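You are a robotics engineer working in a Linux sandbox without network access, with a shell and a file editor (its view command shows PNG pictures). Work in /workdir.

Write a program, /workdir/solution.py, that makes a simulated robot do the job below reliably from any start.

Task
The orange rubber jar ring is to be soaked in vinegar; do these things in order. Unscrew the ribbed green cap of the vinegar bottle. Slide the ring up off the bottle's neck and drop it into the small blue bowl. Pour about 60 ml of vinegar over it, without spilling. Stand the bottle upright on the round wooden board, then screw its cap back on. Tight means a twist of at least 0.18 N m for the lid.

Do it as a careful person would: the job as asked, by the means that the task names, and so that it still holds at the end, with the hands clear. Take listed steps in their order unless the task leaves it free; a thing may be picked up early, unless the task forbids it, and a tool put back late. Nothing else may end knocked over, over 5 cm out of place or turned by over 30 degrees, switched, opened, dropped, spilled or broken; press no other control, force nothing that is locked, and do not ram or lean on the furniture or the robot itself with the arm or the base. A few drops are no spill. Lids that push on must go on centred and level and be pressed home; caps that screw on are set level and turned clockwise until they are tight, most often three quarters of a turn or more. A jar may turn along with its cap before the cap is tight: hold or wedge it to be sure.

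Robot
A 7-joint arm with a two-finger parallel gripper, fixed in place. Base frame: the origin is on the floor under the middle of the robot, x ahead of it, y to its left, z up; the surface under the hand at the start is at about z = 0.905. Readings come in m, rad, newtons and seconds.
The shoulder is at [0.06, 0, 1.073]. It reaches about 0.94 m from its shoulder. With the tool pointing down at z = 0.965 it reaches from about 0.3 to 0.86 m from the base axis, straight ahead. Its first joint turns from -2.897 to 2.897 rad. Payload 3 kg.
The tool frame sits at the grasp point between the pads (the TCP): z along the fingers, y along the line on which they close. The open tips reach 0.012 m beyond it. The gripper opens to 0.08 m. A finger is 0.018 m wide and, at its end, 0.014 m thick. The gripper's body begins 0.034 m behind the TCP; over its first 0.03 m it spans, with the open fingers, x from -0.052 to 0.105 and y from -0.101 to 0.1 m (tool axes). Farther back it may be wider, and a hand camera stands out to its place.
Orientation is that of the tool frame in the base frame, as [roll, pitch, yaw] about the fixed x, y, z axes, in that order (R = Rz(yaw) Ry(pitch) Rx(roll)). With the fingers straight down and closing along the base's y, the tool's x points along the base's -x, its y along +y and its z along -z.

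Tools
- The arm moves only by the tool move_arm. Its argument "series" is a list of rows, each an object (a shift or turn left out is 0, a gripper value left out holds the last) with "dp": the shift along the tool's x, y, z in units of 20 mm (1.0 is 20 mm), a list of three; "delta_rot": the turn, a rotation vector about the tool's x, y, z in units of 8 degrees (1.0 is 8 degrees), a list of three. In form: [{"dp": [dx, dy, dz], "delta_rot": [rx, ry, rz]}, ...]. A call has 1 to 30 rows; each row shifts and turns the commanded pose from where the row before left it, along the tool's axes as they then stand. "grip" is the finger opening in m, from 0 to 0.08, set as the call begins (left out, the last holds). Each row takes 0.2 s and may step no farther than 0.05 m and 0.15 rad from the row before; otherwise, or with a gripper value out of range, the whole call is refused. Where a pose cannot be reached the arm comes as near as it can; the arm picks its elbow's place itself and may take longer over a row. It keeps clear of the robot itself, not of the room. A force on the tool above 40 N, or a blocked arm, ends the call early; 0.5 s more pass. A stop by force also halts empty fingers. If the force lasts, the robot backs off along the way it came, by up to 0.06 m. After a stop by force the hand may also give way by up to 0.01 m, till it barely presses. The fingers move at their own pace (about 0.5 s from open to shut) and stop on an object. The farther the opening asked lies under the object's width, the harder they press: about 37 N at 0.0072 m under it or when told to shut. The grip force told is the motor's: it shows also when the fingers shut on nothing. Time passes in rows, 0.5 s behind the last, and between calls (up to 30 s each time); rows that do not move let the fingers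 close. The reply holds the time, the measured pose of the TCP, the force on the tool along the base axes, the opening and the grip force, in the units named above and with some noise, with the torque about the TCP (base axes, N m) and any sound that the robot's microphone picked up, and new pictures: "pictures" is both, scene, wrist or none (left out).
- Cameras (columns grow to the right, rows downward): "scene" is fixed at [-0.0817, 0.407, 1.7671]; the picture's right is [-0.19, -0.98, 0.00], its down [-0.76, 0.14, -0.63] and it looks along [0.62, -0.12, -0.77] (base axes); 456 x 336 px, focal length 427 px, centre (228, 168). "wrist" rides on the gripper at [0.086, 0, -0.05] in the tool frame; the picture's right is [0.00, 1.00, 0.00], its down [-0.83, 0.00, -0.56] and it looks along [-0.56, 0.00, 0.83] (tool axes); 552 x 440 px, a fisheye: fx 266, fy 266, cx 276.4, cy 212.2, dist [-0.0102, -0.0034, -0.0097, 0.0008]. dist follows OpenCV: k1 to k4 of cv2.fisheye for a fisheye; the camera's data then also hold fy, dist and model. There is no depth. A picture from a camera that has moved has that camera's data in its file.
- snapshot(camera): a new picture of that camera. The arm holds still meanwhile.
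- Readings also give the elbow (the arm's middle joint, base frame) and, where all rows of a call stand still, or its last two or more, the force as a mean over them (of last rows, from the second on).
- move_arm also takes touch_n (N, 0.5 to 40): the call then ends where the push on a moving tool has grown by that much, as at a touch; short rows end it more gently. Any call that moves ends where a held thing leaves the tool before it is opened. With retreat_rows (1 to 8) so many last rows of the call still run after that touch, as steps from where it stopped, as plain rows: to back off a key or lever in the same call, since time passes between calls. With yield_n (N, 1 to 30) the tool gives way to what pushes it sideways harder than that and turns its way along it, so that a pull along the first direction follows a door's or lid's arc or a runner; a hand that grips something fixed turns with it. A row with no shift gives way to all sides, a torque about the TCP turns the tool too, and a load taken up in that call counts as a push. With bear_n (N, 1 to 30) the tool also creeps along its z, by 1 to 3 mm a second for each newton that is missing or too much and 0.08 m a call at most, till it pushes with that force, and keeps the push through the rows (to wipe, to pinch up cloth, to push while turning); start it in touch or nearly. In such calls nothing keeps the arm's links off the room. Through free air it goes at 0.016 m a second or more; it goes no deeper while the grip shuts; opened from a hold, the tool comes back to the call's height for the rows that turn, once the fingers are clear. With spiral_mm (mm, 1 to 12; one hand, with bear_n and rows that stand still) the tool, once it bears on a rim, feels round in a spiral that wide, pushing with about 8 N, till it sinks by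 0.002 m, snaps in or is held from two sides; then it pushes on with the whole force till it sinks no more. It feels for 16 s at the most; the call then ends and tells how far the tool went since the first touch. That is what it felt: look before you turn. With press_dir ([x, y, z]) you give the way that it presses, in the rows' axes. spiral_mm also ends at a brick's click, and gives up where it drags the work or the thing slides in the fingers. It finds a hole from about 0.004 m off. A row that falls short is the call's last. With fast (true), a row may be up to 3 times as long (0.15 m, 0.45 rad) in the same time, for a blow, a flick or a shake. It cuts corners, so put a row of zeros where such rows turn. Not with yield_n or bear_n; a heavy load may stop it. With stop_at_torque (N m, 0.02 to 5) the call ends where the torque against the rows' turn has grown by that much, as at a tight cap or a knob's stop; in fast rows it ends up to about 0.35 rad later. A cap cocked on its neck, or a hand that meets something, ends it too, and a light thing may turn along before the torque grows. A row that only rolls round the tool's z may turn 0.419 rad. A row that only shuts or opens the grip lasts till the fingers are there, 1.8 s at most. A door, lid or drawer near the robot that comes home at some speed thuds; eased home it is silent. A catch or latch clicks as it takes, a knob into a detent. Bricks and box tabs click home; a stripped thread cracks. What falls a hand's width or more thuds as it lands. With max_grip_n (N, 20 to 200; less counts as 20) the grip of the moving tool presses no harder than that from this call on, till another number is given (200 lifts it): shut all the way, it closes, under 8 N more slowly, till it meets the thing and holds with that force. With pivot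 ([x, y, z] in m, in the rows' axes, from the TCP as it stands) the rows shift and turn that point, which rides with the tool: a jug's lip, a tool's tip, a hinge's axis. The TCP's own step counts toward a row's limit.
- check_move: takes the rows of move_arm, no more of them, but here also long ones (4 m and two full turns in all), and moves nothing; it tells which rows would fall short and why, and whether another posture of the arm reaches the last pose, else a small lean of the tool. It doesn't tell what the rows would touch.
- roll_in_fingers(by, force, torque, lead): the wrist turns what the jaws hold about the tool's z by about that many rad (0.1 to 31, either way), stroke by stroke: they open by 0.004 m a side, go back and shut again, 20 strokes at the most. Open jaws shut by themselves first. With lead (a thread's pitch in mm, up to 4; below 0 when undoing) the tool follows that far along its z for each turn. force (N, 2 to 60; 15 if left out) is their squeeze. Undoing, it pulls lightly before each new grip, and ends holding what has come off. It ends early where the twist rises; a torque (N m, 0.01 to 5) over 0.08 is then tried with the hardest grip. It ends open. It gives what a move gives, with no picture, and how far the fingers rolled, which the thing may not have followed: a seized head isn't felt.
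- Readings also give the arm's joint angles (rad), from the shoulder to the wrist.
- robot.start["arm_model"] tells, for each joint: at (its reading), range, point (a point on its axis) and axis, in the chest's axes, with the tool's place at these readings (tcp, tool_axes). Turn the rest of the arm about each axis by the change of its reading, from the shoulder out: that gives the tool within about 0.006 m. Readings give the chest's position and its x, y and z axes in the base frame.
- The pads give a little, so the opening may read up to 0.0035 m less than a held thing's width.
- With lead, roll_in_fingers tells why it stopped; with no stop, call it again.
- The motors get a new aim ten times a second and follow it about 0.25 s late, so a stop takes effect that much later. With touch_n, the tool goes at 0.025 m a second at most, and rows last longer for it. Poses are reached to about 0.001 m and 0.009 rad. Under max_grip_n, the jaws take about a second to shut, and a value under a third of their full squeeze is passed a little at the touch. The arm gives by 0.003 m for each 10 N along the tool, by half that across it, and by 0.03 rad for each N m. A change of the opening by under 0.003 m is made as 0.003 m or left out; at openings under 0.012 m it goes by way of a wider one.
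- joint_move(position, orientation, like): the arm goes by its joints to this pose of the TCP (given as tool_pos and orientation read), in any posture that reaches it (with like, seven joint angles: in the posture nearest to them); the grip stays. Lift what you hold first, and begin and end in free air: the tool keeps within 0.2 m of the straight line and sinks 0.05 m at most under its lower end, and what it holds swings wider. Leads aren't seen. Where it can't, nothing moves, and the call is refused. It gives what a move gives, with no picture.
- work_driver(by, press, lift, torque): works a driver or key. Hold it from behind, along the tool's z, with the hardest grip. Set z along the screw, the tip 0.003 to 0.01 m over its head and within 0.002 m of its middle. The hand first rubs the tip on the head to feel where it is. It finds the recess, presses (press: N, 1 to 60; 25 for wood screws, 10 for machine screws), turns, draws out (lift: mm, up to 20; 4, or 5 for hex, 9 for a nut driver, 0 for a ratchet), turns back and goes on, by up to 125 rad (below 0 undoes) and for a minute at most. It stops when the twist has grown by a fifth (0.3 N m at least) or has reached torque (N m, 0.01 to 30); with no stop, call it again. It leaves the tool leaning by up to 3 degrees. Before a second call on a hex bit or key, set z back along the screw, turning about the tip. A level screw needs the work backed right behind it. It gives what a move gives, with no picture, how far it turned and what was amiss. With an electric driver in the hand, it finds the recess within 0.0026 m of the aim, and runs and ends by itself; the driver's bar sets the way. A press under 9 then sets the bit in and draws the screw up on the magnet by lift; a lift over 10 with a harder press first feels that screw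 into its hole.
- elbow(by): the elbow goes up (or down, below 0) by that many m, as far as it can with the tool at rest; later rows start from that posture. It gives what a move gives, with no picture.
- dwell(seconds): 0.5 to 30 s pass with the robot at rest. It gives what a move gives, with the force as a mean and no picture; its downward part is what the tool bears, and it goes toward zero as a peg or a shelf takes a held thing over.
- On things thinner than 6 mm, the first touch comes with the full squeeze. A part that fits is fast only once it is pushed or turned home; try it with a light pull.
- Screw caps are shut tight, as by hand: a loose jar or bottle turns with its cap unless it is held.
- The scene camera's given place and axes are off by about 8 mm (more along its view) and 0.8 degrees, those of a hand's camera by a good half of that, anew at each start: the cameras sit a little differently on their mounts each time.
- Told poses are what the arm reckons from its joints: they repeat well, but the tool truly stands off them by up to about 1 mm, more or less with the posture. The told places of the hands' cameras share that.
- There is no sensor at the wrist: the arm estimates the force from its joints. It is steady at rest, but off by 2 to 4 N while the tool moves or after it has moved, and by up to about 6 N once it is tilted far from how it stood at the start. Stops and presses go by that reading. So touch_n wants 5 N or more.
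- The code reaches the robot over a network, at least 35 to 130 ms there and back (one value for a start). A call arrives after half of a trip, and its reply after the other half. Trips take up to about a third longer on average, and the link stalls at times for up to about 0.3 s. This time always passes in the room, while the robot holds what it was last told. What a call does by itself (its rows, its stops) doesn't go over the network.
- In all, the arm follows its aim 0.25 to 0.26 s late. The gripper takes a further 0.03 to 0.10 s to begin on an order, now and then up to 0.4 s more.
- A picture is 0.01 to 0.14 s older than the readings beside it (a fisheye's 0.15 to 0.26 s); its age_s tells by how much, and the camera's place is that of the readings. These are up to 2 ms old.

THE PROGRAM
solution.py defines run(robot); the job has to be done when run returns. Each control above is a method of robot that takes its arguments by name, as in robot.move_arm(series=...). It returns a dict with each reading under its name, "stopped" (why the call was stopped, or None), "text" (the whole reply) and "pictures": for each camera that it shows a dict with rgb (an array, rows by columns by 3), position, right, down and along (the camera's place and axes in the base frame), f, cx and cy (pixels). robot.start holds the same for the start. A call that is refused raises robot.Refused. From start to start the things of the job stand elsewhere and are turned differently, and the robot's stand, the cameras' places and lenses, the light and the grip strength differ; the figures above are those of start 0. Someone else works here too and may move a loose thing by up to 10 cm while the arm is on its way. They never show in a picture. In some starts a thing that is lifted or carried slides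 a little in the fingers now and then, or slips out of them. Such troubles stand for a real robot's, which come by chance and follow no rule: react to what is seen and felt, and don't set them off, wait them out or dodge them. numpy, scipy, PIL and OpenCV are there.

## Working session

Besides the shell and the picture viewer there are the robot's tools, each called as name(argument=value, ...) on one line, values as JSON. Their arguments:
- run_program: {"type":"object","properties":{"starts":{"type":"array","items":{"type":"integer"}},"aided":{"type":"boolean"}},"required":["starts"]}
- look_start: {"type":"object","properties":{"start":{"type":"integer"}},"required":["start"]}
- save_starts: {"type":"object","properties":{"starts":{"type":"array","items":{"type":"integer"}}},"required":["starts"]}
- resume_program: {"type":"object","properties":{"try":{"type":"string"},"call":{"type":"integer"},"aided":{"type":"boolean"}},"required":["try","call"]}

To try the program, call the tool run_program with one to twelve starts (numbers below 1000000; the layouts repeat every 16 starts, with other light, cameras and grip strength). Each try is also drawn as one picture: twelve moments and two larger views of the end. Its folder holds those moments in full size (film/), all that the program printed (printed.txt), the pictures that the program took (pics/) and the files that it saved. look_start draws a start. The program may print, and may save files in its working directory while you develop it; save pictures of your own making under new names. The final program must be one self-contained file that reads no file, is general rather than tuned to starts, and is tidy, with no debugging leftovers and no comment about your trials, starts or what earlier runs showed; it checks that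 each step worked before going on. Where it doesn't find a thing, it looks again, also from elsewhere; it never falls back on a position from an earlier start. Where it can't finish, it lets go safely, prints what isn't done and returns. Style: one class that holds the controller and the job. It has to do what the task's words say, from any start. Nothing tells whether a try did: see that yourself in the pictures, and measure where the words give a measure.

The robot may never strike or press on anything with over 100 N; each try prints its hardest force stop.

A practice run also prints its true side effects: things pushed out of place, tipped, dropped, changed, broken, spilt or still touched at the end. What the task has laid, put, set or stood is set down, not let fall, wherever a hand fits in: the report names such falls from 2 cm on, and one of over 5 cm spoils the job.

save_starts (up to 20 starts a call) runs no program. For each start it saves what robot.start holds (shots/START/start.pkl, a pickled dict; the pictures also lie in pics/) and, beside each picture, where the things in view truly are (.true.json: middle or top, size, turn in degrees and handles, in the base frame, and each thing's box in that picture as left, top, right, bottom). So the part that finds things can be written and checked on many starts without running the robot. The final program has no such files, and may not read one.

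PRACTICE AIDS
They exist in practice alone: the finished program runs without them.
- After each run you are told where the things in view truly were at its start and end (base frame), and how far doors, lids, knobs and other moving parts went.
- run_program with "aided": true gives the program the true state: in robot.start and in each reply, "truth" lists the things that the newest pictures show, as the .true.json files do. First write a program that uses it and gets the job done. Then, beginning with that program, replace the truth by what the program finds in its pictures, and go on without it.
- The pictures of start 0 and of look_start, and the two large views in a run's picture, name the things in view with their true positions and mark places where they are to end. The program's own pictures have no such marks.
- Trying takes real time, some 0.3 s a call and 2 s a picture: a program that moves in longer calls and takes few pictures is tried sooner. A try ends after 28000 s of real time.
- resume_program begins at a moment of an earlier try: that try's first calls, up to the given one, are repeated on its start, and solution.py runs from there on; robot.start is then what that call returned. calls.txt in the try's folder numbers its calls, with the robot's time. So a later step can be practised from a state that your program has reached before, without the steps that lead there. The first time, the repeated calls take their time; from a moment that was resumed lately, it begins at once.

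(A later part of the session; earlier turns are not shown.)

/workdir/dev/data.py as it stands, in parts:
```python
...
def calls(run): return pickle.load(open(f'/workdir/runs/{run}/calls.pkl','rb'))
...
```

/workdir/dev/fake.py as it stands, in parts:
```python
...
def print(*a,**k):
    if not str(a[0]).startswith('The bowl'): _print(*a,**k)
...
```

```bash
cd /workdir; ls runs | tail -12; cat dev/show.sh dev/vis.py dev/data.py; dev/show.sh 026_start54 "" 260 | sed -n 1,220p
```

```text
020_start39
021_start35
022_start39
023_start35
024_start38
025_start38
026_start48
026_start50
026_start51
026_start54
026_start55
026_start58
#!/bin/bash
# show.sh run-dir [grep pattern] [width]
sed -E -e 's/([0-9]\.[0-9]{3})[0-9]{3,}/\1/g' -e 's/ +/ /g' /workdir/runs/$1/printed.txt | grep -E "${2:-.}" | cut -c1-${3:-260}
"""Loads the sources for offline vision work."""
import sys,glob; sys.path.insert(0,'/workdir/dev')
from data import *
from mont import mont
import kin
src=''.join(open(f).read() for f in ['/workdir/src/a_head.py','/workdir/src/b_motion.py','/workdir/src/c_plan.py']+sorted(glob.glob('/workdir/src/d[0-9]_*.py')))
exec(compile(src,'src','exec'),globals())
open('/tmp/src.py','w').write(src)
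np.set_printoptions(precision=4,suppress=True,linewidth=200)
class R0:
    def __init__(s,start): s.start=start
def job(run):
    C=calls(run); j=Job(R0(C[0][2])); out=[]
    for i,cam,p,t,last in pics(run):
        j.note(last)
        out.append((i,cam,j.tagged(p) if cam=='wrist' else p,t))
    return j,out
import pickle, numpy as np, glob
def calls(run): return pickle.load(open(f'/workdir/runs/{run}/calls.pkl','rb'))
def pics(run):
    """(call index, picture, truth dict, last readings)"""
    out=[]; last=None
    for i,(n,kw,o) in enumerate(calls(run)):
        if 'tool_pos' in o: last=o
        for cam,p in (o.get('pictures') or {}).items():
            out.append((i,cam,p,{t['name']:t for t in o.get('truth') or []},last))
    return out
[0] 0.0s >> survey [ 0.3 -0.37 0.06 1.87 0.02 1.64 0.36] | p [0.4576 0.1612 1.298 ] F [0.0, 0.0, 0.0] w 0.08 0.0 con[0.491, 0.613, 1.021] y8 t0 rub[0.491, 0.613, 1.077] y8 t0
 [0] spot bottle SCENE n1 reach 0.600 score 1.12 err [0.2 0.4] [0.4912 0.6134 0.905 ]
 [0] spot bowl SCENE n1 reach 0.600 score 1.57 err [0.8 4.2] [0.4738 0.4122 0.905 ]
 [0] spot board SCENE n1 reach 0.600 score 2.44 err [-1.7 6.5] [0.7683 0.3665 0.905 ]
 [18] spot bottle w n9 reach 0.550 score 1.28 err [-0.9 -3.6] [0.4901 0.6094 0.906 ]
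 [18] spot bowl w n9 reach 0.550 score 2.07 err [-1.5 -1.3] [0.4715 0.4067 0.906 ]
 [18] spot board w n9 reach 0.550 score 2.33 err [-3.9 -0.7] [0.7661 0.3593 0.906 ]
[18] 28.1s >> unscrew [ 0.51 -0.02 0.02 1.63 0.49 1.72 -1.91] | p [0.4474 0.3475 1.2653] F [-1.2, 0.2, 1.6] w 0.08 0.1 con[0.491, 0.613, 1.021] y8 t0 lid[0.491, 0.613, 1.132] y8 t0 rub[0.491, 0.613, 1.077] y8 t0
[18] 28.1s >> take_cap [ 0.51 -0.02 0.02 1.63 0.49 1.72 -1.91] bottle | p [0.4474 0.3475 1.2653] F [-1.2, 0.2, 1.6] w 0.08 0.1 con[0.491, 0.613, 1.021] y8 t0 lid[0.491, 0.613, 1.132] y8 t0 rub[0.491, 0.613, 1.077] y8 t0
 lean [ 18. 180. 130.]
 [21] spot bottle w n1 reach 0.015 score 1.43 err [-0.5 -1.3] [0.4905 0.6117 0.906 ]
 [23] spot bottle w n1 reach 0.015 score 1.43 err [-0.6 -0.4] [0.4904 0.6126 0.906 ]
 [25] spot bottle w n1 reach 0.015 score 1.56 err [ 0.1 -0.1] [0.4911 0.6129 0.906 ]
 sight bottle [-0.6 -0.4]
 sight bottle [-0.2 -0.2]
 sight bottle [0.4 0.1]
 aimed bottle [ 0. -0.5]
[37] 57.6s twist 32.5 rise 0.3 0.049 [-0.9456 1.052 ] | p [0.4901 0.6136 1.1396] F [-1.2, -1.6, 32.8] w 0.0308 41.7 con[0.49, 0.614, 1.021] y18 t0 lid[0.49, 0.614, 1.133] y41 t0 rub[0.49, 0.614, 1.078] y18 t0
[38] 59.4s twist 65.0 rise 0.6 0.156 [-0.8456 0.852 ] | p [0.4902 0.6134 1.1399] F [-4.5, 2.8, 29.6] w 0.0308 41.7 con[0.49, 0.614, 1.021] y18 t0 lid[0.49, 0.614, 1.133] y74 t0 rub[0.49, 0.614, 1.078] y18 t0
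[40] 61.9s twist 97.5 rise 0.6 0.205 [-0.2456 -0.248 ] | p [0.4908 0.6123 1.1399] F [-5.4, 4.8, 34.1] w 0.0308 41.7 con[0.49, 0.614, 1.022] y18 t0 lid[0.491, 0.613, 1.134] y106 t0 rub[0.49, 0.613, 1.078] y18 t0
[41] 63.6s twist 130.0 rise 0.9 0.169 [-0.3456 -0.448 ] | p [0.4907 0.6121 1.1402] F [-3.4, 4.6, 35.5] w 0.0308 41.6 con[0.49, 0.613, 1.022] y18 t0 lid[0.49, 0.613, 1.134] y139 t0 rub[0.49, 0.613, 1.078] y18 t0
 sight bottle [-0.9 -0.7]
 sight bottle [-1.6 -0.7]
 sight bottle [-0.6 0.3]
 aimed bottle [-0.7 -0.2]
[60] 83.3s twist 162.5 rise 1.2 0.276 [-0.3187 -0.2579] | p [0.489 0.6135 1.142 ] F [-3.2, -3.7, 30.6] w 0.0304 42.2 con[0.49, 0.614, 1.022] y19 t0 lid[0.49, 0.614, 1.134] y173 t0 rub[0.49, 0.614, 1.078] y19 t0
[66] 88.8s twist 32.5 rise 0.2 0.275 [ 0.0813 -0.7579] | p [0.4894 0.613 1.1425] F [-0.9, -2.2, 14.7] w 0.0304 41.7 con[0.49, 0.614, 1.022] y19 t0 lid[0.49, 0.614, 1.135] y-155 t0 rub[0.49, 0.614, 1.078] y19 t0
[67] 90.5s twist 65.0 rise 0.4 0.18 [ 0.8813 -0.4579] | p [0.4902 0.6133 1.1427] F [-1.5, -2.5, 17.1] w 0.0304 41.9 con[0.49, 0.614, 1.022] y20 t0 lid[0.49, 0.615, 1.135] y-123 t0 rub[0.49, 0.615, 1.078] y20 t0
[70] 93.8s twist 97.5 rise 0.8 0.328 [ 0.3813 -0.1579] | p [0.4897 0.6136 1.1432] F [-2.7, -1.6, 11.6] w 0.0304 41.8 con[0.49, 0.615, 1.022] y20 t0 lid[0.489, 0.615, 1.135] y-91 t1 rub[0.489, 0.615, 1.078] y20 t0
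 sight bottle [-0.6 -0.5]
 sight bottle [-0.7 -0. ]
 sight bottle [0.6 0.6]
 aimed bottle [ 0.1 -0.1]
[86] 111.6s twist 130.0 rise 1.2 -0.084 [0.0984 0.5455] | p [0.4902 0.6144 1.1447] F [-4.7, -2.2, 11.9] w 0.0304 42.0 con[0.49, 0.614, 1.022] y20 t0 lid[0.49, 0.615, 1.136] y-58 t1 rub[0.491, 0.614, 1.078] y20 t0
[87] 113.4s twist 162.5 rise 1.1 0.007 [-0.0016 0.2455] | p [0.4901 0.6141 1.1446] F [-3.0, -1.0, 11.0] w 0.0304 42.2 con[0.49, 0.614, 1.021] y20 t0 lid[0.49, 0.614, 1.135] y-26 t0 rub[0.49, 0.614, 1.078] y20 t0
[88] 115.1s twist 195.0 rise 1.1 0.148 [0.8984 0.1455] | p [0.491 0.614 1.1446] F [-3.2, -2.1, 12.1] w 0.0304 41.5 con[0.49, 0.614, 1.021] y20 t0 lid[0.491, 0.615, 1.135] y6 t0 rub[0.49, 0.614, 1.078] y20 t0
[89] 116.9s twist 227.5 rise 1.1 0.004 [ 0.5984 -0.0545] | p [0.4907 0.6138 1.1446] F [-3.3, 0.5, 12.9] w 0.0304 41.5 con[0.49, 0.614, 1.021] y20 t0 lid[0.49, 0.614, 1.135] y39 t0 rub[0.49, 0.614, 1.078] y20 t0
 sight bottle [-1.3 -0.6]
 sight bottle [-1.6 0.1]
 sight bottle [-0.6 0.4]
 aimed bottle [-1. -0.1]
[105] 134.9s twist 260.0 rise 1.1 0.089 [-0.12 -0.0132] | p [0.4899 0.6139 1.1424] F [-4.6, -1.2, 8.5] w 0.0304 41.5 con[0.49, 0.614, 1.021] y20 t0 lid[0.49, 0.615, 1.136] y71 t0 rub[0.49, 0.614, 1.078] y20 t0
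[108] 138.1s twist 292.5 rise 1.2 -0.007 [ 0.18 -0.5132] | p [0.4902 0.6134 1.1425] F [-5.1, -1.3, 11.7] w 0.0304 41.6 con[0.49, 0.614, 1.021] y20 t0 lid[0.491, 0.615, 1.135] y103 t0 rub[0.49, 0.614, 1.078] y20 t0
[112] 142.3s lift test 0.749 -0.006 | p [0.4782 0.6225 1.1719] F [-1.3, -1.4, 1.4] w 0.0304 42.1 con[0.49, 0.614, 1.021] y20 t0 lid[0.479, 0.624, 1.165] y103 t0 rub[0.49, 0.614, 1.078] y20 t0
[113] 143.4s >> put_down [ 0.88 0.29 0.12 1.44 -0.06 1.09 0.06] | p [0.4552 0.5893 1.2018] F [-2.1, -0.2, -0.4] w 0.0304 42.2 con[0.49, 0.614, 1.021] y20 t0 lid[0.455, 0.59, 1.195] y103 t0 rub[0.49, 0.614, 1.078] y20 t0
[117] 151.7s put down [-0.0001 -0.0001 -0.0018] | p [0.2839 0.5999 0.9209] F [-1.8, -0.3, 2.4] w 0.0304 41.6 con[0.49, 0.614, 1.021] y20 t0 lid[0.283, 0.601, 0.914] y168 t0 rub[0.49, 0.614, 1.078] y20 t0
 [123] spot cap w n1 reach 0.015 score 1.60 err [-3.1 3.4] [0.2809 0.6044 0.906 ]
[123] 157.2s >> fetch_ring [ 0.2 0.45 1.01 2.03 -0.19 0.68 -0.83] | p [0.2923 0.5848 0.986 ] F [-1.7, -0.2, -1.3] w 0.08 0.0 con[0.49, 0.614, 1.021] y20 t0 lid[0.284, 0.601, 0.914] y168 t0 rub[0.49, 0.614, 1.078] y20 t0
 [127] spot bottle w n1 reach 0.015 score 0.95 err [-1.5 -0.7] [0.4885 0.6133 0.906 ]
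 [127] spot bottle w n1 reach 0.130 score 0.95 err [-1.5 -0.7] [0.4885 0.6133 0.906 ]
[127] 165.2s >> search [ 1.11 0.3 0.11 1.72 -1.8 1.19 -1.08] bottle | p [0.4601 0.6109 1.216 ] F [-2.0, -1.5, 1.4] w 0.08 0.1 con[0.49, 0.614, 1.021] y20 t0 lid[0.284, 0.601, 0.914] y168 t0 rub[0.49, 0.614, 1.078] y20 t0
 [134] spot bottle w n1 reach 0.450 score 0.73 err [-38.8 11.4] [0.4512 0.6254 0.906 ]
 [134] spot bottle w n1 reach 0.450 score 0.64 err [-98.4 -1.6] [0.3916 0.6124 0.906 ]
 [134] spot bottle w n1 reach 0.450 score 0.49 err [ 0.1 -0. ] [0.4901 0.614 0.906 ]
 [134] spot bottle SCENE n1 reach 0.450 score 0.72 err [ 60.5 183.1] [0.5505 0.7971 0.906 ]
 [141] spot bottle w n1 reach 0.450 score 0.69 err [ 30.1 -186.6] [0.5201 0.4274 0.906 ]
 [141] spot bottle w n1 reach 0.450 score 0.61 err [ -13.9 -173.5] [0.4761 0.4405 0.906 ]
 [141] spot bottle w n1 reach 0.450 score 0.47 err [ -17.8 -272. ] [0.4722 0.342 0.906 ]
 [141] spot bottle SCENE n1 reach 0.450 score 0.68 err [ 60.6 183.3] [0.5506 0.7973 0.906 ]
 [148] spot bottle w n1 reach 0.450 score 0.50 err [-383. -402.7] [0.107 0.2113 0.906 ]
 [148] spot bottle w n1 reach 0.450 score 0.64 err [-202.4 38.6] [0.2876 0.6526 0.906 ]
 [148] spot bottle w n1 reach 0.450 score 0.78 err [-244.3 83.7] [0.2457 0.6977 0.906 ]
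 [148] spot bottle SCENE n1 reach 0.450 score 0.71 err [ 60.7 183.3] [0.5507 0.7973 0.906 ]
[148] 204.8s !!RAISED search RuntimeError('the bottle is not to be seen') | p [0.1179 0.5167 1.2661] F [-1.5, -3.2, 0.8] w 0.08 0.0 con[0.49, 0.614, 1.021] y20 t0 lid[0.284, 0.601, 0.914] y168 t0 rub[0.49, 0.614, 1.078] y20 t0
Trouble: the bottle is not to be seen.
[148] 204.8s >> recover [ 1.21 -0.11 0.23 1.69 0.02 1.56 1.55] | p [0.1179 0.5167 1.2661] F [-1.5, -3.2, 0.8] w 0.08 0.0 con[0.49, 0.614, 1.021] y20 t0 lid[0.284, 0.601, 0.914] y168 t0 rub[0.49, 0.614, 1.078] y20 t0
[154] 210.3s >> fetch_ring [ 1.2 -0.05 0.25 1.45 0.01 1.74 1.56] | p [0.1176 0.5164 1.331 ] F [-2.6, 0.2, 0.0] w 0.08 0.1 con[0.49, 0.614, 1.021] y20 t0 rub[0.49, 0.614, 1.078] y20 t0
 [157] spot bottle w n1 reach 0.015 score 0.95 err [ 0.6 -0.8] [0.4906 0.6132 0.906 ]
 [157] spot bottle w n1 reach 0.130 score 0.95 err [ 0.6 -0.8] [0.4906 0.6132 0.906 ]
[157] 215.4s >> search [ 0.75 0.3 -0.04 1.72 1.79 1.17 1.08] bottle | p [0.4975 0.5841 1.2159] F [-0.9, -0.9, 0.8] w 0.08 0.1 con[0.49, 0.614, 1.021] y20 t0 lid[0.284, 0.601, 0.914] y168 t0 rub[0.49, 0.614, 1.078] y20 t0
 [164] spot bottle w n1 reach 0.450 score 0.75 err [-38.8 11.3] [0.4512 0.6253 0.906 ]
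 [164] spot bottle w n1 reach 0.450 score 0.65 err [-99. -2.6] [0.391 0.6114 0.906 ]
 [164] spot bottle w n1 reach 0.450 score 0.48 err [-100.7 -63.5] [0.3893 0.5505 0.906 ]
 [164] spot bottle SCENE n1 reach 0.450 score 0.70 err [ 60.6 183.5] [0.5506 0.7975 0.906 ]
 [171] spot bottle w n1 reach 0.450 score 0.66 err [ 31. -186.6] [0.521 0.4274 0.906 ]
 [171] spot bottle w n1 reach 0.450 score 0.62 err [ -13.9 -173.8] [0.4761 0.4402 0.906 ]
 [171] spot bottle w n1 reach 0.450 score 0.48 err [ -17.3 -272.6] [0.4727 0.3414 0.906 ]
 [171] spot bottle SCENE n1 reach 0.450 score 0.71 err [ 60.5 183.3] [0.5505 0.7973 0.906 ]
 [178] spot bottle w n1 reach 0.450 score 0.46 err [-382.7 -402.5] [0.1073 0.2115 0.906 ]
 [178] spot bottle w n1 reach 0.450 score 0.59 err [-202.7 38.5] [0.2873 0.6525 0.906 ]
 [178] spot bottle w n1 reach 0.450 score 0.76 err [-244.7 83.6] [0.2453 0.6976 0.906 ]
 [178] spot bottle SCENE n1 reach 0.450 score 0.70 err [ 60.6 183.3] [0.5506 0.7973 0.906 ]
[178] 256.2s !!RAISED search RuntimeError('the bottle is not to be seen') | p [0.1178 0.5168 1.2665] F [-2.9, 0.9, -0.6] w 0.08 0.0 con[0.49, 0.614, 1.021] y20 t0 lid[0.284, 0.601, 0.914] y168 t0 rub[0.49, 0.614, 1.078] y20 t0
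Trouble: the bottle is not to be seen.
[178] 256.2s >> recover [ 1.18 -0.11 0.26 1.7 0.02 1.56 1.55] | p [0.1178 0.5168 1.2665] F [-2.9, 0.9, -0.6] w 0.08 0.0 con[0.49, 0.614, 1.021] y20 t0 lid[0.284, 0.601, 0.914] y168 t0 rub[0.49, 0.614, 1.078] y20 t0
[184] 261.7s >> fetch_ring [ 1.17 -0.05 0.28 1.45 0.01 1.74 1.56] | p [0.1174 0.5169 1.331 ] F [-3.6, -1.0, -1.6] w 0.08 0.1 con[0.49, 0.614, 1.021] y20 t0 rub[0.49, 0.614, 1.078] y20 t0
 [187] spot bottle w n1 reach 0.015 score 0.98 err [ 0.4 -0.9] [0.4904 0.6131 0.906 ]
 [187] spot bottle w n1 reach 0.130 score 0.98 err [ 0.4 -0.9] [0.4904 0.6131 0.906 ]
[187] 266.6s >> search [ 0.76 0.3 -0.04 1.72 1.79 1.17 1.08] bottle | p [0.4976 0.5848 1.2161] F [-1.8, 2.3, 0.7] w 0.08 0.1 con[0.49, 0.614, 1.021] y20 t0 lid[0.284, 0.601, 0.914] y168 t0 rub[0.49, 0.614, 1.078] y20 t0
 [194] spot bottle w n1 reach 0.450 score 0.74 err [-38.7 11.6] [0.4513 0.6256 0.906 ]
 [194] spot bottle w n1 reach 0.450 score 0.65 err [-98.5 -2.2] [0.3915 0.6118 0.906 ]
 [194] spot bottle w n1 reach 0.450 score 0.49 err [0.1 0.5] [0.4901 0.6145 0.906 ]
 [194] spot bottle SCENE n1 reach 0.450 score 0.70 err [ 60.5 183.4] [0.5505 0.7974 0.906 ]
 [201] spot bottle w n1 reach 0.450 score 0.70 err [ 30.4 -186.6] [0.5204 0.4274 0.906 ]
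 [201] spot bottle w n1 reach 0.450 score 0.67 err [ -13.9 -174.6] [0.4761 0.4394 0.906 ]
 [201] spot bottle w n1 reach 0.450 score 0.48 err [ -19.2 -272.2] [0.4708 0.3418 0.906 ]
 [201] spot bottle SCENE n1 reach 0.450 score 0.69 err [ 60.6 183.1] [0.5506 0.7971 0.906 ]
 [208] spot bottle w n1 reach 0.450 score 0.52 err [-383.9 -401.8] [0.1061 0.2122 0.906 ]
 [208] spot bottle w n1 reach 0.450 score 0.69 err [-202.2 39.4] [0.2878 0.6534 0.906 ]
 [208] spot bottle w n1 reach 0.450 score 0.77 err [-244.6 83.9] [0.2454 0.6979 0.906 ]
 [208] spot bottle SCENE n1 reach 0.450 score 0.70 err [ 60.6 183.4] [0.5506 0.7974 0.906 ]
[208] 307.3s !!RAISED search RuntimeError('the bottle is not to be seen') | p [0.1177 0.5172 1.2658] F [-2.0, -2.3, -1.2] w 0.08 0.1 con[0.49, 0.614, 1.021] y20 t0 lid[0.284, 0.601, 0.914] y168 t0 rub[0.49, 0.614, 1.078] y20 t0
Trouble: the bottle is not to be seen.
[208] 307.3s >> recover [ 1.28 -0.11 0.17 1.7 0.02 1.55 1.56] | p [0.1177 0.5172 1.2658] F [-2.0, -2.3, -1.2] w 0.08 0.1 con[0.49, 0.614, 1.021] y20 t0 lid[0.284, 0.601, 0.914] y168 t0 rub[0.49, 0.614, 1.078] y20 t0
[214] 312.9s >> fetch_ring [ 1.26 -0.05 0.19 1.46 0.01 1.74 1.57] | p [0.1179 0.5165 1.3306] F [-2.2, -0.1, -1.8] w 0.08 0.0 con[0.49, 0.614, 1.021] y20 t0 rub[0.49, 0.614, 1.078] y20 t0
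 [217] spot bottle w n1 reach 0.015 score 1.00 err [ 0.6 -1. ] [0.4906 0.613 0.906 ]
 [220] spot bottle w n1 reach 0.015 score 1.06 err [ 0.9 -0.9] [0.4909 0.6131 0.906 ]
 [223] spot bottle w n1 reach 0.015 score 1.35 err [ 1.2 -0.9] [0.4912 0.6131 0.906 ]
 [229] move_arm stopped in row 4: the held thing left the tool; the commanded pose is now the measured one
[233] 337.9s ring up [0.0, 0.0, 0.1] | p [0.4917 0.6103 1.1943] F [-0.5, -0.7, 0.4] w 0.0372 0.1 con[0.49, 0.614, 1.021] y20 t0 lid[0.284, 0.601, 0.914] y168 t0 rub[0.491, 0.617, 1.124] y15 t59
Trouble: the ring did not come along.
[233] 337.9s >> recover [ 0.76 0.36 -0. 1.69 1.81 1.13 1.04] | p [0.4917 0.6103 1.1943] F [-0.5, -0.7, 0.4] w 0.0372 0.1 con[0.49, 0.614, 1.021] y20 t0 lid[0.284, 0.601, 0.914] y168 t0 rub[0.491, 0.617, 1.124] y15 t59
[239] 343.7s >> ring_in_bowl [ 0.7 0.24 -0.03 1.74 1.75 1.2 1.13] | p [0.5057 0.5575 1.2446] F [-1.7, 1.1, -1.6] w 0.08 0.1 con[0.49, 0.614, 1.021] y20 t0 lid[0.284, 0.601, 0.914] y168 t0 rub[0.491, 0.617, 1.124] y15 t59
 [241] spot bowl w n1 reach 0.015 score 1.88 err [-0.4 -0.4] [0.4726 0.4076 0.906 ]
 [241] spot ring w n1 reach 0.025 score 0.11 err [ -16.4 -206.1] [0.4746 0.4109 0.916 ]
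[241] 346.7s >> fetch_ring [ 0.64 0.04 -0.14 1.98 0.84 1.27 1.22] | p [0.4862 0.3808 1.1262] F [-2.8, 0.3, 1.8] w 0.08 0.0 con[0.49, 0.614, 1.021] y20 t0 lid[0.284, 0.601, 0.914] y168 t0 rub[0.491, 0.617, 1.124] y15 t59
 [244] spot bottle w n1 reach 0.015 score 0.86 err [ 0.7 -1. ] [0.4907 0.613 0.906 ]
 [244] spot bottle w n1 reach 0.130 score 0.86 err [ 0.7 -1. ] [0.4907 0.613 0.906 ]
[244] 350.5s >> search [ 0.74 0.3 -0.03 1.72 1.78 1.16 1.08] bottle | p [0.4987 0.584 1.216 ] F [-1.4, -0.4, 0.3] w 0.08 0.1 con[0.49, 0.614, 1.021] y20 t0 lid[0.284, 0.601, 0.914] y168 t0 rub[0.491, 0.617, 1.124] y15 t59
 [251] spot bottle w n1 reach 0.450 score 0.69 err [-20.3 46.4] [0.4697 0.6604 0.906 ]
 [251] spot bottle w n1 reach 0.450 score 0.71 err [-1.4 1.9] [0.4886 0.6159 0.906 ]
 [251] spot bottle w n1 reach 0.450 score 0.51 err [-100.8 -63.7] [0.3892 0.5503 0.906 ]
 [251] spot bottle SCENE n1 reach 0.450 score 0.68 err [ 60.8 183.6] [0.5508 0.7976 0.906 ]
 [258] spot bottle w n1 reach 0.450 score 0.69 err [ 31.2 -186.9] [0.5212 0.4271 0.906 ]
 [258] spot bottle w n1 reach 0.450 score 0.59 err [ -13.6 -173.9] [0.4764 0.4401 0.906 ]
 [258] spot bottle w n1 reach 0.450 score 0.48 err [ -17.3 -272.7] [0.4727 0.3413 0.906 ]
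 [258] spot bottle SCENE n1 reach 0.450 score 0.70 err [ 60.8 183.6] [0.5508 0.7976 0.906 ]
 [265] spot bottle w n1 reach 0.450 score 0.49 err [-382. -401.7] [0.108 0.2123 0.906 ]
 [265] spot bottle w n1 reach 0.450 score 0.61 err [-202.8 38.2] [0.2872 0.6522 0.906 ]
 [265] spot bottle w n1 reach 0.450 score 0.79 err [-244.6 83.3] [0.2454 0.6973 0.906 ]
 [265] spot bottle SCENE n1 reach 0.450 score 0.71 err [ 61. 183.6] [0.551 0.7976 0.906 ]
[265] 391.3s !!RAISED search RuntimeError('the bottle is not to be seen') | p [0.1186 0.5168 1.2662] F [-2.4, -0.6, -2.0] w 0.08 0.0 con[0.49, 0.614, 1.021] y20 t0 lid[0.284, 0.601, 0.914] y168 t0 rub[0.491, 0.617, 1.124] y15 t59
Trouble: the bottle is not to be seen.
[265] 391.3s >> recover [ 1.18 -0.12 0.26 1.7 0.03 1.55 1.54] | p [0.1186 0.5168 1.2662] F [-2.4, -0.6, -2.0] w 0.08 0.0 con[0.49, 0.614, 1.021] y20 t0 lid[0.284, 0.601, 0.914] y168 t0 rub[0.491, 0.617, 1.124] y15 t59
[271] 396.9s >> ring_in_bowl [ 1.18 -0.05 0.27 1.46 0.01 1.74 1.56] | p [0.1184 0.5165 1.3306] F [-1.3, -2.2, -1.1] w 0.08 0.1 con[0.49, 0.614, 1.021] y20 t0 rub[0.491, 0.617, 1.124] y15 t59
 [273] spot bowl w n1 reach 0.015 score 1.88 err [-0.3 -0.6] [0.4727 0.4074 0.906 ]
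 [273] spot ring w n1 reach 0.025 score 0.11 err [ -16.9 -234.2] [0.4741 0.3828 0.916 ]
[273] 399.9s >> fetch_ring [ 0.5 0.18 -0.01 1.78 0.74 1.5 1.09] | p [0.4933 0.3861 1.1259] F [-1.1, 2.2, 1.4] w 0.08 0.0 con[0.49, 0.614, 1.021] y20 t0 lid[0.284, 0.601, 0.914] y168 t0 rub[0.491, 0.617, 1.124] y15 t59
 [276] spot bottle w n1 reach 0.015 score 0.92 err [ 0.8 -0.8] [0.4908 0.6132 0.906 ]
 [276] spot bottle w n1 reach 0.130 score 0.92 err [ 0.8 -0.8] [0.4908 0.6132 0.906 ]
[276] 403.9s >> search [ 0.72 0.3 -0. 1.72 1.78 1.16 1.08] bottle | p [0.4993 0.5842 1.2157] F [-1.1, -0.3, 0.6] w 0.08 0.0 con[0.49, 0.614, 1.021] y20 t0 lid[0.284, 0.601, 0.914] y168 t0 rub[0.491, 0.617, 1.124] y15 t59
 [283] spot bottle w n1 reach 0.450 score 0.70 err [-20.4 46.4] [0.4696 0.6604 0.906 ]
 [283] spot bottle w n1 reach 0.450 score 0.69 err [-1.2 2.1] [0.4888 0.6161 0.906 ]
 [283] spot bottle w n1 reach 0.450 score 0.52 err [-100.8 -63.8] [0.3892 0.5502 0.906 ]
 [283] spot bottle SCENE n1 reach 0.450 score 0.71 err [ 60.8 183.4] [0.5508 0.7974 0.906 ]
 [290] spot bottle w n1 reach 0.450 score 0.69 err [ 31.2 -186.9] [0.5212 0.4271 0.906 ]
 [290] spot bottle w n1 reach 0.450 score 0.60 err [ -13.7 -174. ] [0.4763 0.44 0.906 ]
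 [290] spot bottle w n1 reach 0.450 score 0.48 err [ -18.9 -271.6] [0.4711 0.3424 0.906 ]
 [290] spot bottle SCENE n1 reach 0.450 score 0.69 err [ 60.7 183.5] [0.5507 0.7975 0.906 ]
 [297] spot bottle w n1 reach 0.450 score 0.52 err [-382.8 -401.9] [0.1072 0.2121 0.906 ]
 [297] spot bottle w n1 reach 0.450 score 0.68 err [-202.6 38.7] [0.2874 0.6527 0.906 ]
 [297] spot bottle w n1 reach 0.450 score 0.78 err [-244.1 83.5] [0.2459 0.6975 0.906 ]
 [297] spot bottle SCENE n1 reach 0.450 score 0.71 err [ 60.8 183.5] [0.5508 0.7975 0.906 ]
[297] 444.6s !!RAISED search RuntimeError('the bottle is not to be seen') | p [0.1188 0.5167 1.2665] F [-0.2, -1.3, -0.8] w 0.08 0.1 con[0.49, 0.614, 1.021] y20 t0 lid[0.284, 0.601, 0.914] y168 t0 rub[0.491, 0.617, 1.124] y15 t59
Trouble: the bottle is not to be seen.
[297] 444.6s >> let_go [ 1.24 -0.12 0.2 1.7 0.02 1.55 1.55] | p [0.1188 0.5167 1.2665] F [-0.2, -1.3, -0.8] w 0.08 0.1 con[0.49, 0.614, 1.021] y20 t0 lid[0.284, 0.601, 0.914] y168 t0 rub[0.491, 0.617, 1.124] y15 t59
[297] 444.6s >> recover [ 1.24 -0.12 0.2 1.7 0.02 1.55 1.55] | p [0.1188 0.5167 1.2665] F [-0.2, -1.3, -0.8] w 0.08 0.1 con[0.49, 0.614, 1.021] y20 t0 lid[0.284, 0.601, 0.914] y168 t0 rub[0.491, 0.617, 1.124] y15 t59
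Not done: slide the ring off the neck and drop it into the bowl; pour 60 ml of vinegar over the ring; stand the bottle on the board; screw the cap back on.
cpu 18
```

```bash
cd /workdir; cat > /tmp/a.py <<'E'
import sys; sys.path.insert(0,'dev')
from data import *
def dump(run,a,b):
    C=calls(run)
    for i in range(a,b+1):
        n,kw,o=C[i]
        k={x:y for x,y in kw.items() if x!='series'}
        rows=kw.get('series') or []
        print(i,n,k,len(rows),np.round(np.sum([r['dp'] for r in rows],0)*20,1) if rows else '', o.get('clock'),o.get('tool_pos'),o.get('ft_force'),o.get('grip_width'),o.get('grasp_force'),o.get('stopped'), [(t['name'][:3],t['centre'],t['tilt']) for t in o.get('truth') or [] if t['name'] in('rubber jar seal','lid','condiment bottle')])
if __name__=='__main__':
    dump(sys.argv[1],int(sys.argv[2]),int(sys.argv[3]))
E
cp /tmp/a.py dev/dump.py; python3 dev/dump.py 026_start54 222 240; echo; dev/show.sh 026_start55 "fetch_ring|ring up|left the tool"; dev/show.sh 026_start50 "fetch_ring|ring up|left the tool"; dev/show.sh 026_start58 "fetch_ring|ring up|left the tool"; python3 dev/dump.py 026_start50 80 95; ls runs/026_start54/pics | head -80 | tr '\n' ' '
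```

```text
222 move_arm {'touch_n': 8} 2 [-55.   0.   0.] 325.7 [0.4944, 0.5988, 1.1113] [0.4, -1.1, 0.8] 0.08 0.1 None [('con', [0.49, 0.614, 1.021], 0), ('rub', [0.49, 0.614, 1.078], 0), ('lid', [0.284, 0.601, 0.914], 0)]
223 move_arm {'pictures': 'wrist'} 2 [0. 0. 0.] 326.6 [0.4944, 0.5987, 1.1116] [0.4, -1.1, 0.8] 0.08 0.1 None [('con', [0.49, 0.614, 1.021], 0), ('rub', [0.49, 0.614, 1.078], 0), ('lid', [0.284, 0.601, 0.914], 0)]
224 move_arm {} 1 [-0.   0.3 -0.1] 327.5 [0.4944, 0.5987, 1.1115] [0.4, -1.1, 0.9] 0.08 0.2 None [('con', [0.49, 0.614, 1.021], 0), ('rub', [0.49, 0.614, 1.078], 0), ('lid', [0.284, 0.601, 0.914], 0)]
225 move_arm {'touch_n': 8} 1 [-36.5  -0.    0. ] 329.5 [0.4953, 0.5984, 1.074] [-1.5, -0.2, 1.8] 0.08 0.1 None [('con', [0.49, 0.614, 1.021], 0), ('rub', [0.49, 0.614, 1.078], 0), ('lid', [0.284, 0.601, 0.914], 0)]
226 move_arm {} 1 [ 0. -0. 12.] 330.2 [0.4924, 0.6102, 1.0747] [0.6, 0.1, 2.4] 0.08 0.1 None [('con', [0.49, 0.614, 1.021], 0), ('rub', [0.49, 0.614, 1.078], 0), ('lid', [0.284, 0.601, 0.914], 0)]
227 move_arm {'grip': 0.0375} 1 [0. 0. 0.] 331.7 [0.4919, 0.61, 1.0746] [-0.6, -0.4, 2.3] 0.0584 42.3 None [('con', [0.49, 0.614, 1.021], 0), ('rub', [0.491, 0.614, 1.078], 0), ('lid', [0.284, 0.601, 0.914], 0)]
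228 move_arm {} 4 [35.  0. -0.] 333.0 [0.4919, 0.6101, 1.1097] [-0.9, -0.5, -0.8] 0.0584 42.2 None [('con', [0.49, 0.614, 1.021], 0), ('rub', [0.491, 0.614, 1.113], 0), ('lid', [0.284, 0.601, 0.914], 0)]
229 move_arm {} 4 [85.  0. -0.] 334.1 [0.4918, 0.6101, 1.1758] [-0.3, -1.3, -0.2] 0.0356 0.0 stopped in row 4: the held thing left the tool; the commanded pose is now the measured one [('con', [0.49, 0.614, 1.021], 0), ('rub', [0.49, 0.614, 1.17], 0), ('lid', [0.284, 0.601, 0.914], 0)]
230 move_arm {} 1 [18.7  0.2  0.1] 334.8 [0.4918, 0.6103, 1.1941] [-0.6, -0.6, 0.5] 0.0372 0.1 None [('con', [0.49, 0.614, 1.021], 0), ('rub', [0.491, 0.618, 1.126], 55), ('lid', [0.284, 0.601, 0.914], 0)]
231 dwell {'seconds': 0.5} 0  335.9 [0.4917, 0.6104, 1.1943] [-0.5, -0.7, 0.5] 0.0372 0.0 None [('con', [0.49, 0.614, 1.021], 0), ('rub', [0.491, 0.617, 1.124], 59), ('lid', [0.284, 0.601, 0.914], 0)]
232 dwell {'seconds': 0.5} 0  336.9 [0.4917, 0.6103, 1.1943] [-0.4, -0.7, 0.4] 0.0372 0.0 None [('con', [0.49, 0.614, 1.021], 0), ('rub', [0.491, 0.617, 1.124], 59), ('lid', [0.284, 0.601, 0.914], 0)]
233 dwell {'seconds': 0.5} 0  337.9 [0.4917, 0.6103, 1.1943] [-0.5, -0.7, 0.4] 0.0372 0.1 None [('con', [0.49, 0.614, 1.021], 0), ('rub', [0.491, 0.617, 1.124], 59), ('lid', [0.284, 0.601, 0.914], 0)]
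234 dwell {'seconds': 0.5} 0  339.0 [0.4917, 0.6103, 1.1943] [-0.5, -0.7, 0.4] 0.0372 0.1 None [('con', [0.49, 0.614, 1.021], 0), ('rub', [0.491, 0.617, 1.124], 59), ('lid', [0.284, 0.601, 0.914], 0)]
235 move_arm {} 1 [0. 0. 0.] 339.7 [0.4917, 0.6103, 1.1943] [-0.4, -0.7, 0.4] 0.0372 0.1 None [('con', [0.49, 0.614, 1.021], 0), ('rub', [0.491, 0.617, 1.124], 59), ('lid', [0.284, 0.601, 0.914], 0)]
236 move_arm {'grip': 0.0452} 1 [0. 0. 0.] 340.7 [0.4917, 0.6103, 1.1943] [-0.4, -0.7, 0.4] 0.0452 0.1 None [('con', [0.49, 0.614, 1.021], 0), ('rub', [0.491, 0.617, 1.124], 59), ('lid', [0.284, 0.601, 0.914], 0)]
237 move_arm {'grip': 0.08} 1 [0. 0. 0.] 341.6 [0.4917, 0.6104, 1.1943] [-0.4, -0.7, 0.4] 0.08 0.0 None [('con', [0.49, 0.614, 1.021], 0), ('rub', [0.491, 0.617, 1.124], 59), ('lid', [0.284, 0.601, 0.914], 0)]
238 move_arm {} 1 [  0.   0. -15.] 342.5 [0.4962, 0.596, 1.1938] [-0.9, -1.6, -1.2] 0.08 0.1 None [('con', [0.49, 0.614, 1.021], 0), ('rub', [0.491, 0.617, 1.124], 59), ('lid', [0.284, 0.601, 0.914], 0)]
239 move_arm {} 3 [ 50.   -0.1 -40. ] 343.7 [0.5057, 0.5575, 1.2446] [-1.7, 1.1, -1.6] 0.08 0.1 None [('con', [0.49, 0.614, 1.021], 0), ('rub', [0.491, 0.617, 1.124], 59), ('lid', [0.284, 0.601, 0.914], 0)]
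240 joint_move {'position': [0.4864593348782289, 0.38075646278685177, 1.1260293168616238], 'orientation': [-3.141592653589793, -0.7853981633974483, 2.0943951023931953], 'like': [0.7397494272646548, 0.04151752549358299, -0.23975977118355607, 1.9783624670393312, 0.8412904002670801, 1.2782349262182928, 1.2256384149460997]} 0  345.7 [0.4863, 0.3805, 1.1263] [-2.8, 0.2, 1.9] 0.08 0.1 None [('con', [0.49, 0.614, 1.021], 0), ('rub', [0.491, 0.617, 1.124], 59), ('lid', [0.284, 0.601, 0.914], 0)]

[79] 111.4s >> fetch_ring [-0.12 0. -0.1 2.3 0. 0.84 -2.05] | p [ 0.56 -0.1108 0.9869] F [1.9, 1.3, 0.5] w 0.0799 0.1 con[0.622, 0.069, 1.021] y137 t0 lid[0.56, -0.111, 0.914] y138 t0 rub[0.622, 0.069, 1.078] y137 t0
 [96] move_arm stopped in row 4: the held thing left the tool; the commanded pose is now the measured one
[100] 138.2s ring up [2.1, 2.7, 2.7] | p [0.6203 0.0726 1.1946] F [5.5, -2.1, 1.5] w 0.0381 2.7 con[0.622, 0.069, 1.021] y136 t0 lid[0.56, -0.111, 0.914] y138 t0 rub[0.621, 0.069, 1.192] y135 t0
[98] 139.6s >> fetch_ring [ 0.17 0.02 0.12 2.28 -0. 0.84 0.54] | p [0.5589 0.145 0.9858] F [0.3, -0.4, 1.3] w 0.0801 0.1 con[0.494, 0.319, 1.021] y-173 t0 lid[0.56, 0.146, 0.914] y-127 t0 rub[0.494, 0.319, 1.078] y-173 t0
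 [115] move_arm stopped in row 4: the held thing left the tool; the commanded pose is now the measured one
[119] 166.8s ring up [2.2, 2.2, 2.1] | p [0.4953 0.3151 1.1932] F [-1.1, 1.3, -2.4] w 0.0377 2.1 con[0.494, 0.319, 1.021] y-173 t0 lid[0.56, 0.146, 0.914] y-127 t0 rub[0.494, 0.318, 1.191] y-175 t1
[137] 171.6s >> fetch_ring [ 0.76 0.12 0.25 2.22 -0.86 1.2 -0.85] | p [0.4239 0.3556 0.9828] F [-2.4, 4.9, 2.0] w 0.0796 0.1 con[0.583, 0.638, 1.021] y-148 t0 lid[0.452, 0.328, 0.914] y109 t0 rub[0.583, 0.638, 1.078] y-148 t0
 [153] move_arm stopped in row 4: the held thing left the tool; the commanded pose is now the measured one
[157] 196.3s ring up [2.2, 1.9, 2.0] | p [0.5784 0.6353 1.1955] F [-1.7, 3.6, 2.1] w 0.038 2.0 con[0.583, 0.638, 1.021] y-148 t0 lid[0.452, 0.328, 0.914] y109 t0 rub[0.584, 0.636, 1.192] y-147 t2
 [181] move_arm stopped in row 5: the held thing left the tool; the commanded pose is now the measured one
[181] 232.7s !!RAISED take_bottle RuntimeError('the arm was stopped: stopped in row 5: the held thing left the tool; the commanded pose is now the measured one') | p [0.5841 0.6321 1.1054] F [0.5, -1.2, -0.4] w 0.0271 43.1 con[0.585, 0.634, 1.022] y-142 t1 lid
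Trouble: the arm was stopped: stopped in row 5: the held thing left the tool; the commanded pose is now the measured one.
80 move_arm {} 5 [  0.   0. -30.] 119.7 [0.4933, 0.3184, 1.1703] [-0.8, -0.1, 1.8] 0.0309 36.7 None [('con', [0.494, 0.319, 1.021], 0), ('rub', [0.494, 0.319, 1.078], 0), ('lid', [0.493, 0.319, 1.164], 0)]
81 move_arm {} 1 [ 0.1 15.  -0.1] 120.5 [0.4926, 0.334, 1.1706] [-1.3, -0.5, 1.4] 0.0307 37.4 None [('con', [0.494, 0.319, 1.021], 0), ('rub', [0.494, 0.319, 1.078], 0), ('lid', [0.493, 0.334, 1.164], 0)]
82 move_arm {'pictures': 'wrist'} 2 [0. 0. 0.] 121.5 [0.4929, 0.3335, 1.1705] [-1.2, -0.7, 1.4] 0.0307 37.2 None [('con', [0.494, 0.319, 1.021], 0), ('rub', [0.494, 0.319, 1.078], 0), ('lid', [0.493, 0.334, 1.164], 0)]
83 move_arm {} 2 [ 31.5 -24.7 -30. ] 122.6 [0.4616, 0.309, 1.2002] [-0.2, -0.9, 1.3] 0.0307 37.0 None [('con', [0.494, 0.319, 1.021], 0), ('rub', [0.494, 0.319, 1.078], 0), ('lid', [0.461, 0.31, 1.194], 0)]
84 joint_move {'position': [0.5046132249680214, 0.22149841447907315, 1.1946843128619646], 'orientation': [3.1296079874924394, -0.0027815503399044993, 3.003844311426526], 'like': [0.2883319579619467, -0.21160692889912197, 0.152781114147191, 1.9857154270773643, 0.04452261816284956, 1.3610931608397019, 0.5664212905279016]} 0  123.7 [0.5043, 0.2209, 1.1945] [-0.6, -0.3, 0.7] 0.0307 36.6 None [('con', [0.494, 0.319, 1.021], 0), ('rub', [0.494, 0.319, 1.078], 0), ('lid', [0.504, 0.222, 1.188], 0)]
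85 joint_move {'position': [0.559, 0.145, 0.9892647984513389], 'orientation': [-3.141592653589793, -0.0, 2.8797932657906435], 'like': [0.24748308466682684, 0.01924550075454616, 0.03532738472631059, 2.271034002987162, -0.0008331216624052521, 0.8513159075406497, 0.5451722592976613]} 0  125.2 [0.5589, 0.1445, 0.989] [-0.6, -1.7, 0.6] 0.0307 36.8 None [('con', [0.494, 0.319, 1.021], 0), ('rub', [0.494, 0.319, 1.078], 0), ('lid', [0.559, 0.145, 0.983], 0)]
86 move_arm {} 3 [ 0.  0. 50.] 126.4 [0.5591, 0.1448, 0.939] [-0.5, -0.9, 1.3] 0.0307 36.7 None [('con', [0.494, 0.319, 1.021], 0), ('rub', [0.494, 0.319, 1.078], 0), ('lid', [0.559, 0.145, 0.933], 0)]
87 move_arm {'touch_n': 6} 1 [ 0.  0. 35.] 128.0 [0.5588, 0.1447, 0.9204] [0.9, 0.0, 0.9] 0.0307 36.5 stopped in row 1: the force on the tool passed its limit at 40 N (the readings are from after the stop); the commanded pose is now the measured one [('con', [0.494, 0.319, 1.021], 0), ('rub', [0.494, 0.319, 1.078], 0), ('lid', [0.559, 0.145, 0.914], 0)]
88 dwell {'seconds': 0.5} 0  129.1 [0.5589, 0.1448, 0.9204] [0.9, -0.1, 0.9] 0.0307 36.8 None [('con', [0.494, 0.319, 1.021], 0), ('rub', [0.494, 0.319, 1.078], 0), ('lid', [0.559, 0.145, 0.914], 0)]
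89 move_arm {} 1 [ -0.1   0.  -40. ] 129.9 [0.5587, 0.1446, 0.96] [-0.7, -0.1, 1.3] 0.0307 37.1 None [('con', [0.494, 0.319, 1.021], 0), ('rub', [0.494, 0.319, 1.078], 0), ('lid', [0.559, 0.145, 0.954], 0)]
90 joint_move {'position': [0.559, 0.145, 0.9892647984513389], 'orientation': [-3.141592653589793, -0.0, 2.8797932657906435], 'like': [0.24748308466682684, 0.01924550075454616, 0.03532738472631059, 2.271034002987162, -0.0008331216624052521, 0.8513159075406497, 0.5451722592976613]} 0  130.9 [0.5587, 0.1449, 0.9898] [-0.6, -0.5, 0.7] 0.0307 36.9 None [('con', [0.494, 0.319, 1.021], 0), ('rub', [0.494, 0.319, 1.078], 0), ('lid', [0.559, 0.145, 0.984], 0)]
91 move_arm {} 3 [ 0.  0. 50.] 132.1 [0.5589, 0.145, 0.9393] [-0.1, -1.0, 1.3] 0.0307 36.7 None [('con', [0.494, 0.319, 1.021], 0), ('rub', [0.494, 0.319, 1.078], 0), ('lid', [0.559, 0.145, 0.933], 0)]
92 move_arm {'touch_n': 6} 1 [ 0.  0. 35.] 133.8 [0.5594, 0.145, 0.9202] [-0.3, -0.5, 2.5] 0.0307 36.7 stopped in row 1: the force on the tool changed by as much as was asked; the commanded pose now lies on the row's line, as far along as the tool got [('con', [0.494, 0.319, 1.021], 0), ('rub', [0.494, 0.319, 1.078], 0), ('lid', [0.56, 0.145, 0.914], 0)]
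93 move_arm {} 1 [ 0.  0. -1.] 134.6 [0.5594, 0.1451, 0.921] [0.0, -0.6, 1.2] 0.0307 37.1 None [('con', [0.494, 0.319, 1.021], 0), ('rub', [0.494, 0.319, 1.078], 0), ('lid', [0.56, 0.145, 0.915], 0)]
94 move_arm {'grip': 0.0387} 1 [0. 0. 0.] 135.7 [0.5594, 0.1451, 0.921] [0.0, -0.6, 1.3] 0.0387 0.0 None [('con', [0.494, 0.319, 1.021], 0), ('rub', [0.494, 0.319, 1.078], 0), ('lid', [0.56, 0.146, 0.914], 0)]
95 move_arm {'grip': 0.08} 1 [0. 0. 0.] 136.7 [0.5594, 0.1451, 0.921] [0.1, -0.6, 1.3] 0.0801 0.0 None [('con', [0.494, 0.319, 1.021], 0), ('rub', [0.494, 0.319, 1.078], 0), ('lid', [0.56, 0.146, 0.914], 0)]
000_scene.json 000_scene.png 000_wrist.json 000_wrist.png 002_wrist.json 002_wrist.png 005_wrist.json 005_wrist.png 007_wrist.json 007_wrist.png 010_wrist.json 010_wrist.png 012_wrist.json 012_wrist.png 015_wrist.json 015_wrist.png 017_wrist.json 017_wrist.png 020_wrist.json 020_wrist.png 022_wrist.json 022_wrist.png 026_wrist.json 026_wrist.png 029_wrist.json 029_wrist.png 031_wrist.json 031_wrist.png 055_wrist.json 055_wrist.png 057_wrist.json 057_wrist.png 060_wrist.json 060_wrist.png 089_wrist.json 089_wrist.png 092_wrist.json 092_wrist.png 094_wrist.json 094_wrist.png 112_wrist.json 112_wrist.png 114_wrist.json 114_wrist.png 117_wrist.json 117_wrist.png 134_wrist.json 134_wrist.png 147_wrist.json 147_wrist.png 152_wrist.json 152_wrist.png 154_wrist.json 154_wrist.png 156_wrist.json 156_wrist.png 159_wrist.json 159_wrist.png 160_scene.json 160_scene.png 162_wrist.json 162_wrist.png 164_wrist.json 164_wrist.png 167_wrist.json 167_wrist.png 168_scene.json 168_scene.png 170_wrist.json 170_wrist.png 172_wrist.json 172_wrist.png 175_wrist.json 175_wrist.png 176_scene.json 176_scene.png 185_wrist.json 185_wrist.png 188_wrist.json 188_wrist.png 
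```

```bash
cd /workdir; ls runs | tr '\n' ' '; echo; ls dev old; for r in runs/*; do n=$(grep -c "left the tool" $r/printed.txt 2>/dev/null); [ "$n" != "0" ] && echo -n "$(basename $r):$n "; done
```

```text
002_start1 003_start1 004_start1 005_start1 006_start1 007_start1 008_start1 009_start17 009_start4 009_start9 010_start1 011_start1 012_start1 013_start1 013_start10 013_start12 013_start3 013_start4 013_start7 014_start1 014_start10 014_start12 014_start3 014_start4 014_start7 015_start16 015_start18 015_start19 015_start21 015_start22 015_start23 015_start24 015_start25 015_start26 015_start27 015_start29 015_start31 016_start32 016_start34 016_start35 016_start38 016_start39 016_start46 017_start35 018_start35 019_start39 020_start39 021_start35 022_start39 023_start35 024_start38 025_start38 026_start48 026_start50 026_start51 026_start54 026_start55 026_start58 
dev:
base.py
build.sh
cal.pkl
cam.py
data.py
dump.py
e1.py
e10.py
e11.py
e12.py
e13.py
e14.py
e2.py
e3.py
e4.py
e5.py
e6.py
e7.py
e8.py
e9.py
fake.py
kin.py
last.sh
mk_world.py
mont.py
resume.py
show.sh
t_ang.py
t_band0.py
t_band1.py
t_band2.py
t_band3.py
t_cal.py
t_cal2.py
t_cal3.py
t_cap.py
t_dbg.py
t_det.py
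t_lay.py
t_plan.py
t_reach.py
t_ring.py
t_ring2.py
t_tall.py
t_vol0.py
t_vol1.py
t_vol2.py
t_vol3.py
t_vol4.py
t_vol5.py
t_vol6.py
t_vol7.py
t_vol8.py
vis.py
world.pkl

old:
src_015
src_016
006_start1:1 007_start1:2 008_start1:1 009_start17:1 009_start9:1 010_start1:2 014_start1:1 014_start10:1 014_start4:1 016_start34:1 016_start35:1 016_start38:1 016_start39:1 016_start46:1 026_start50:1 026_start51:3 026_start54:1 026_start55:1 026_start58:4 
```

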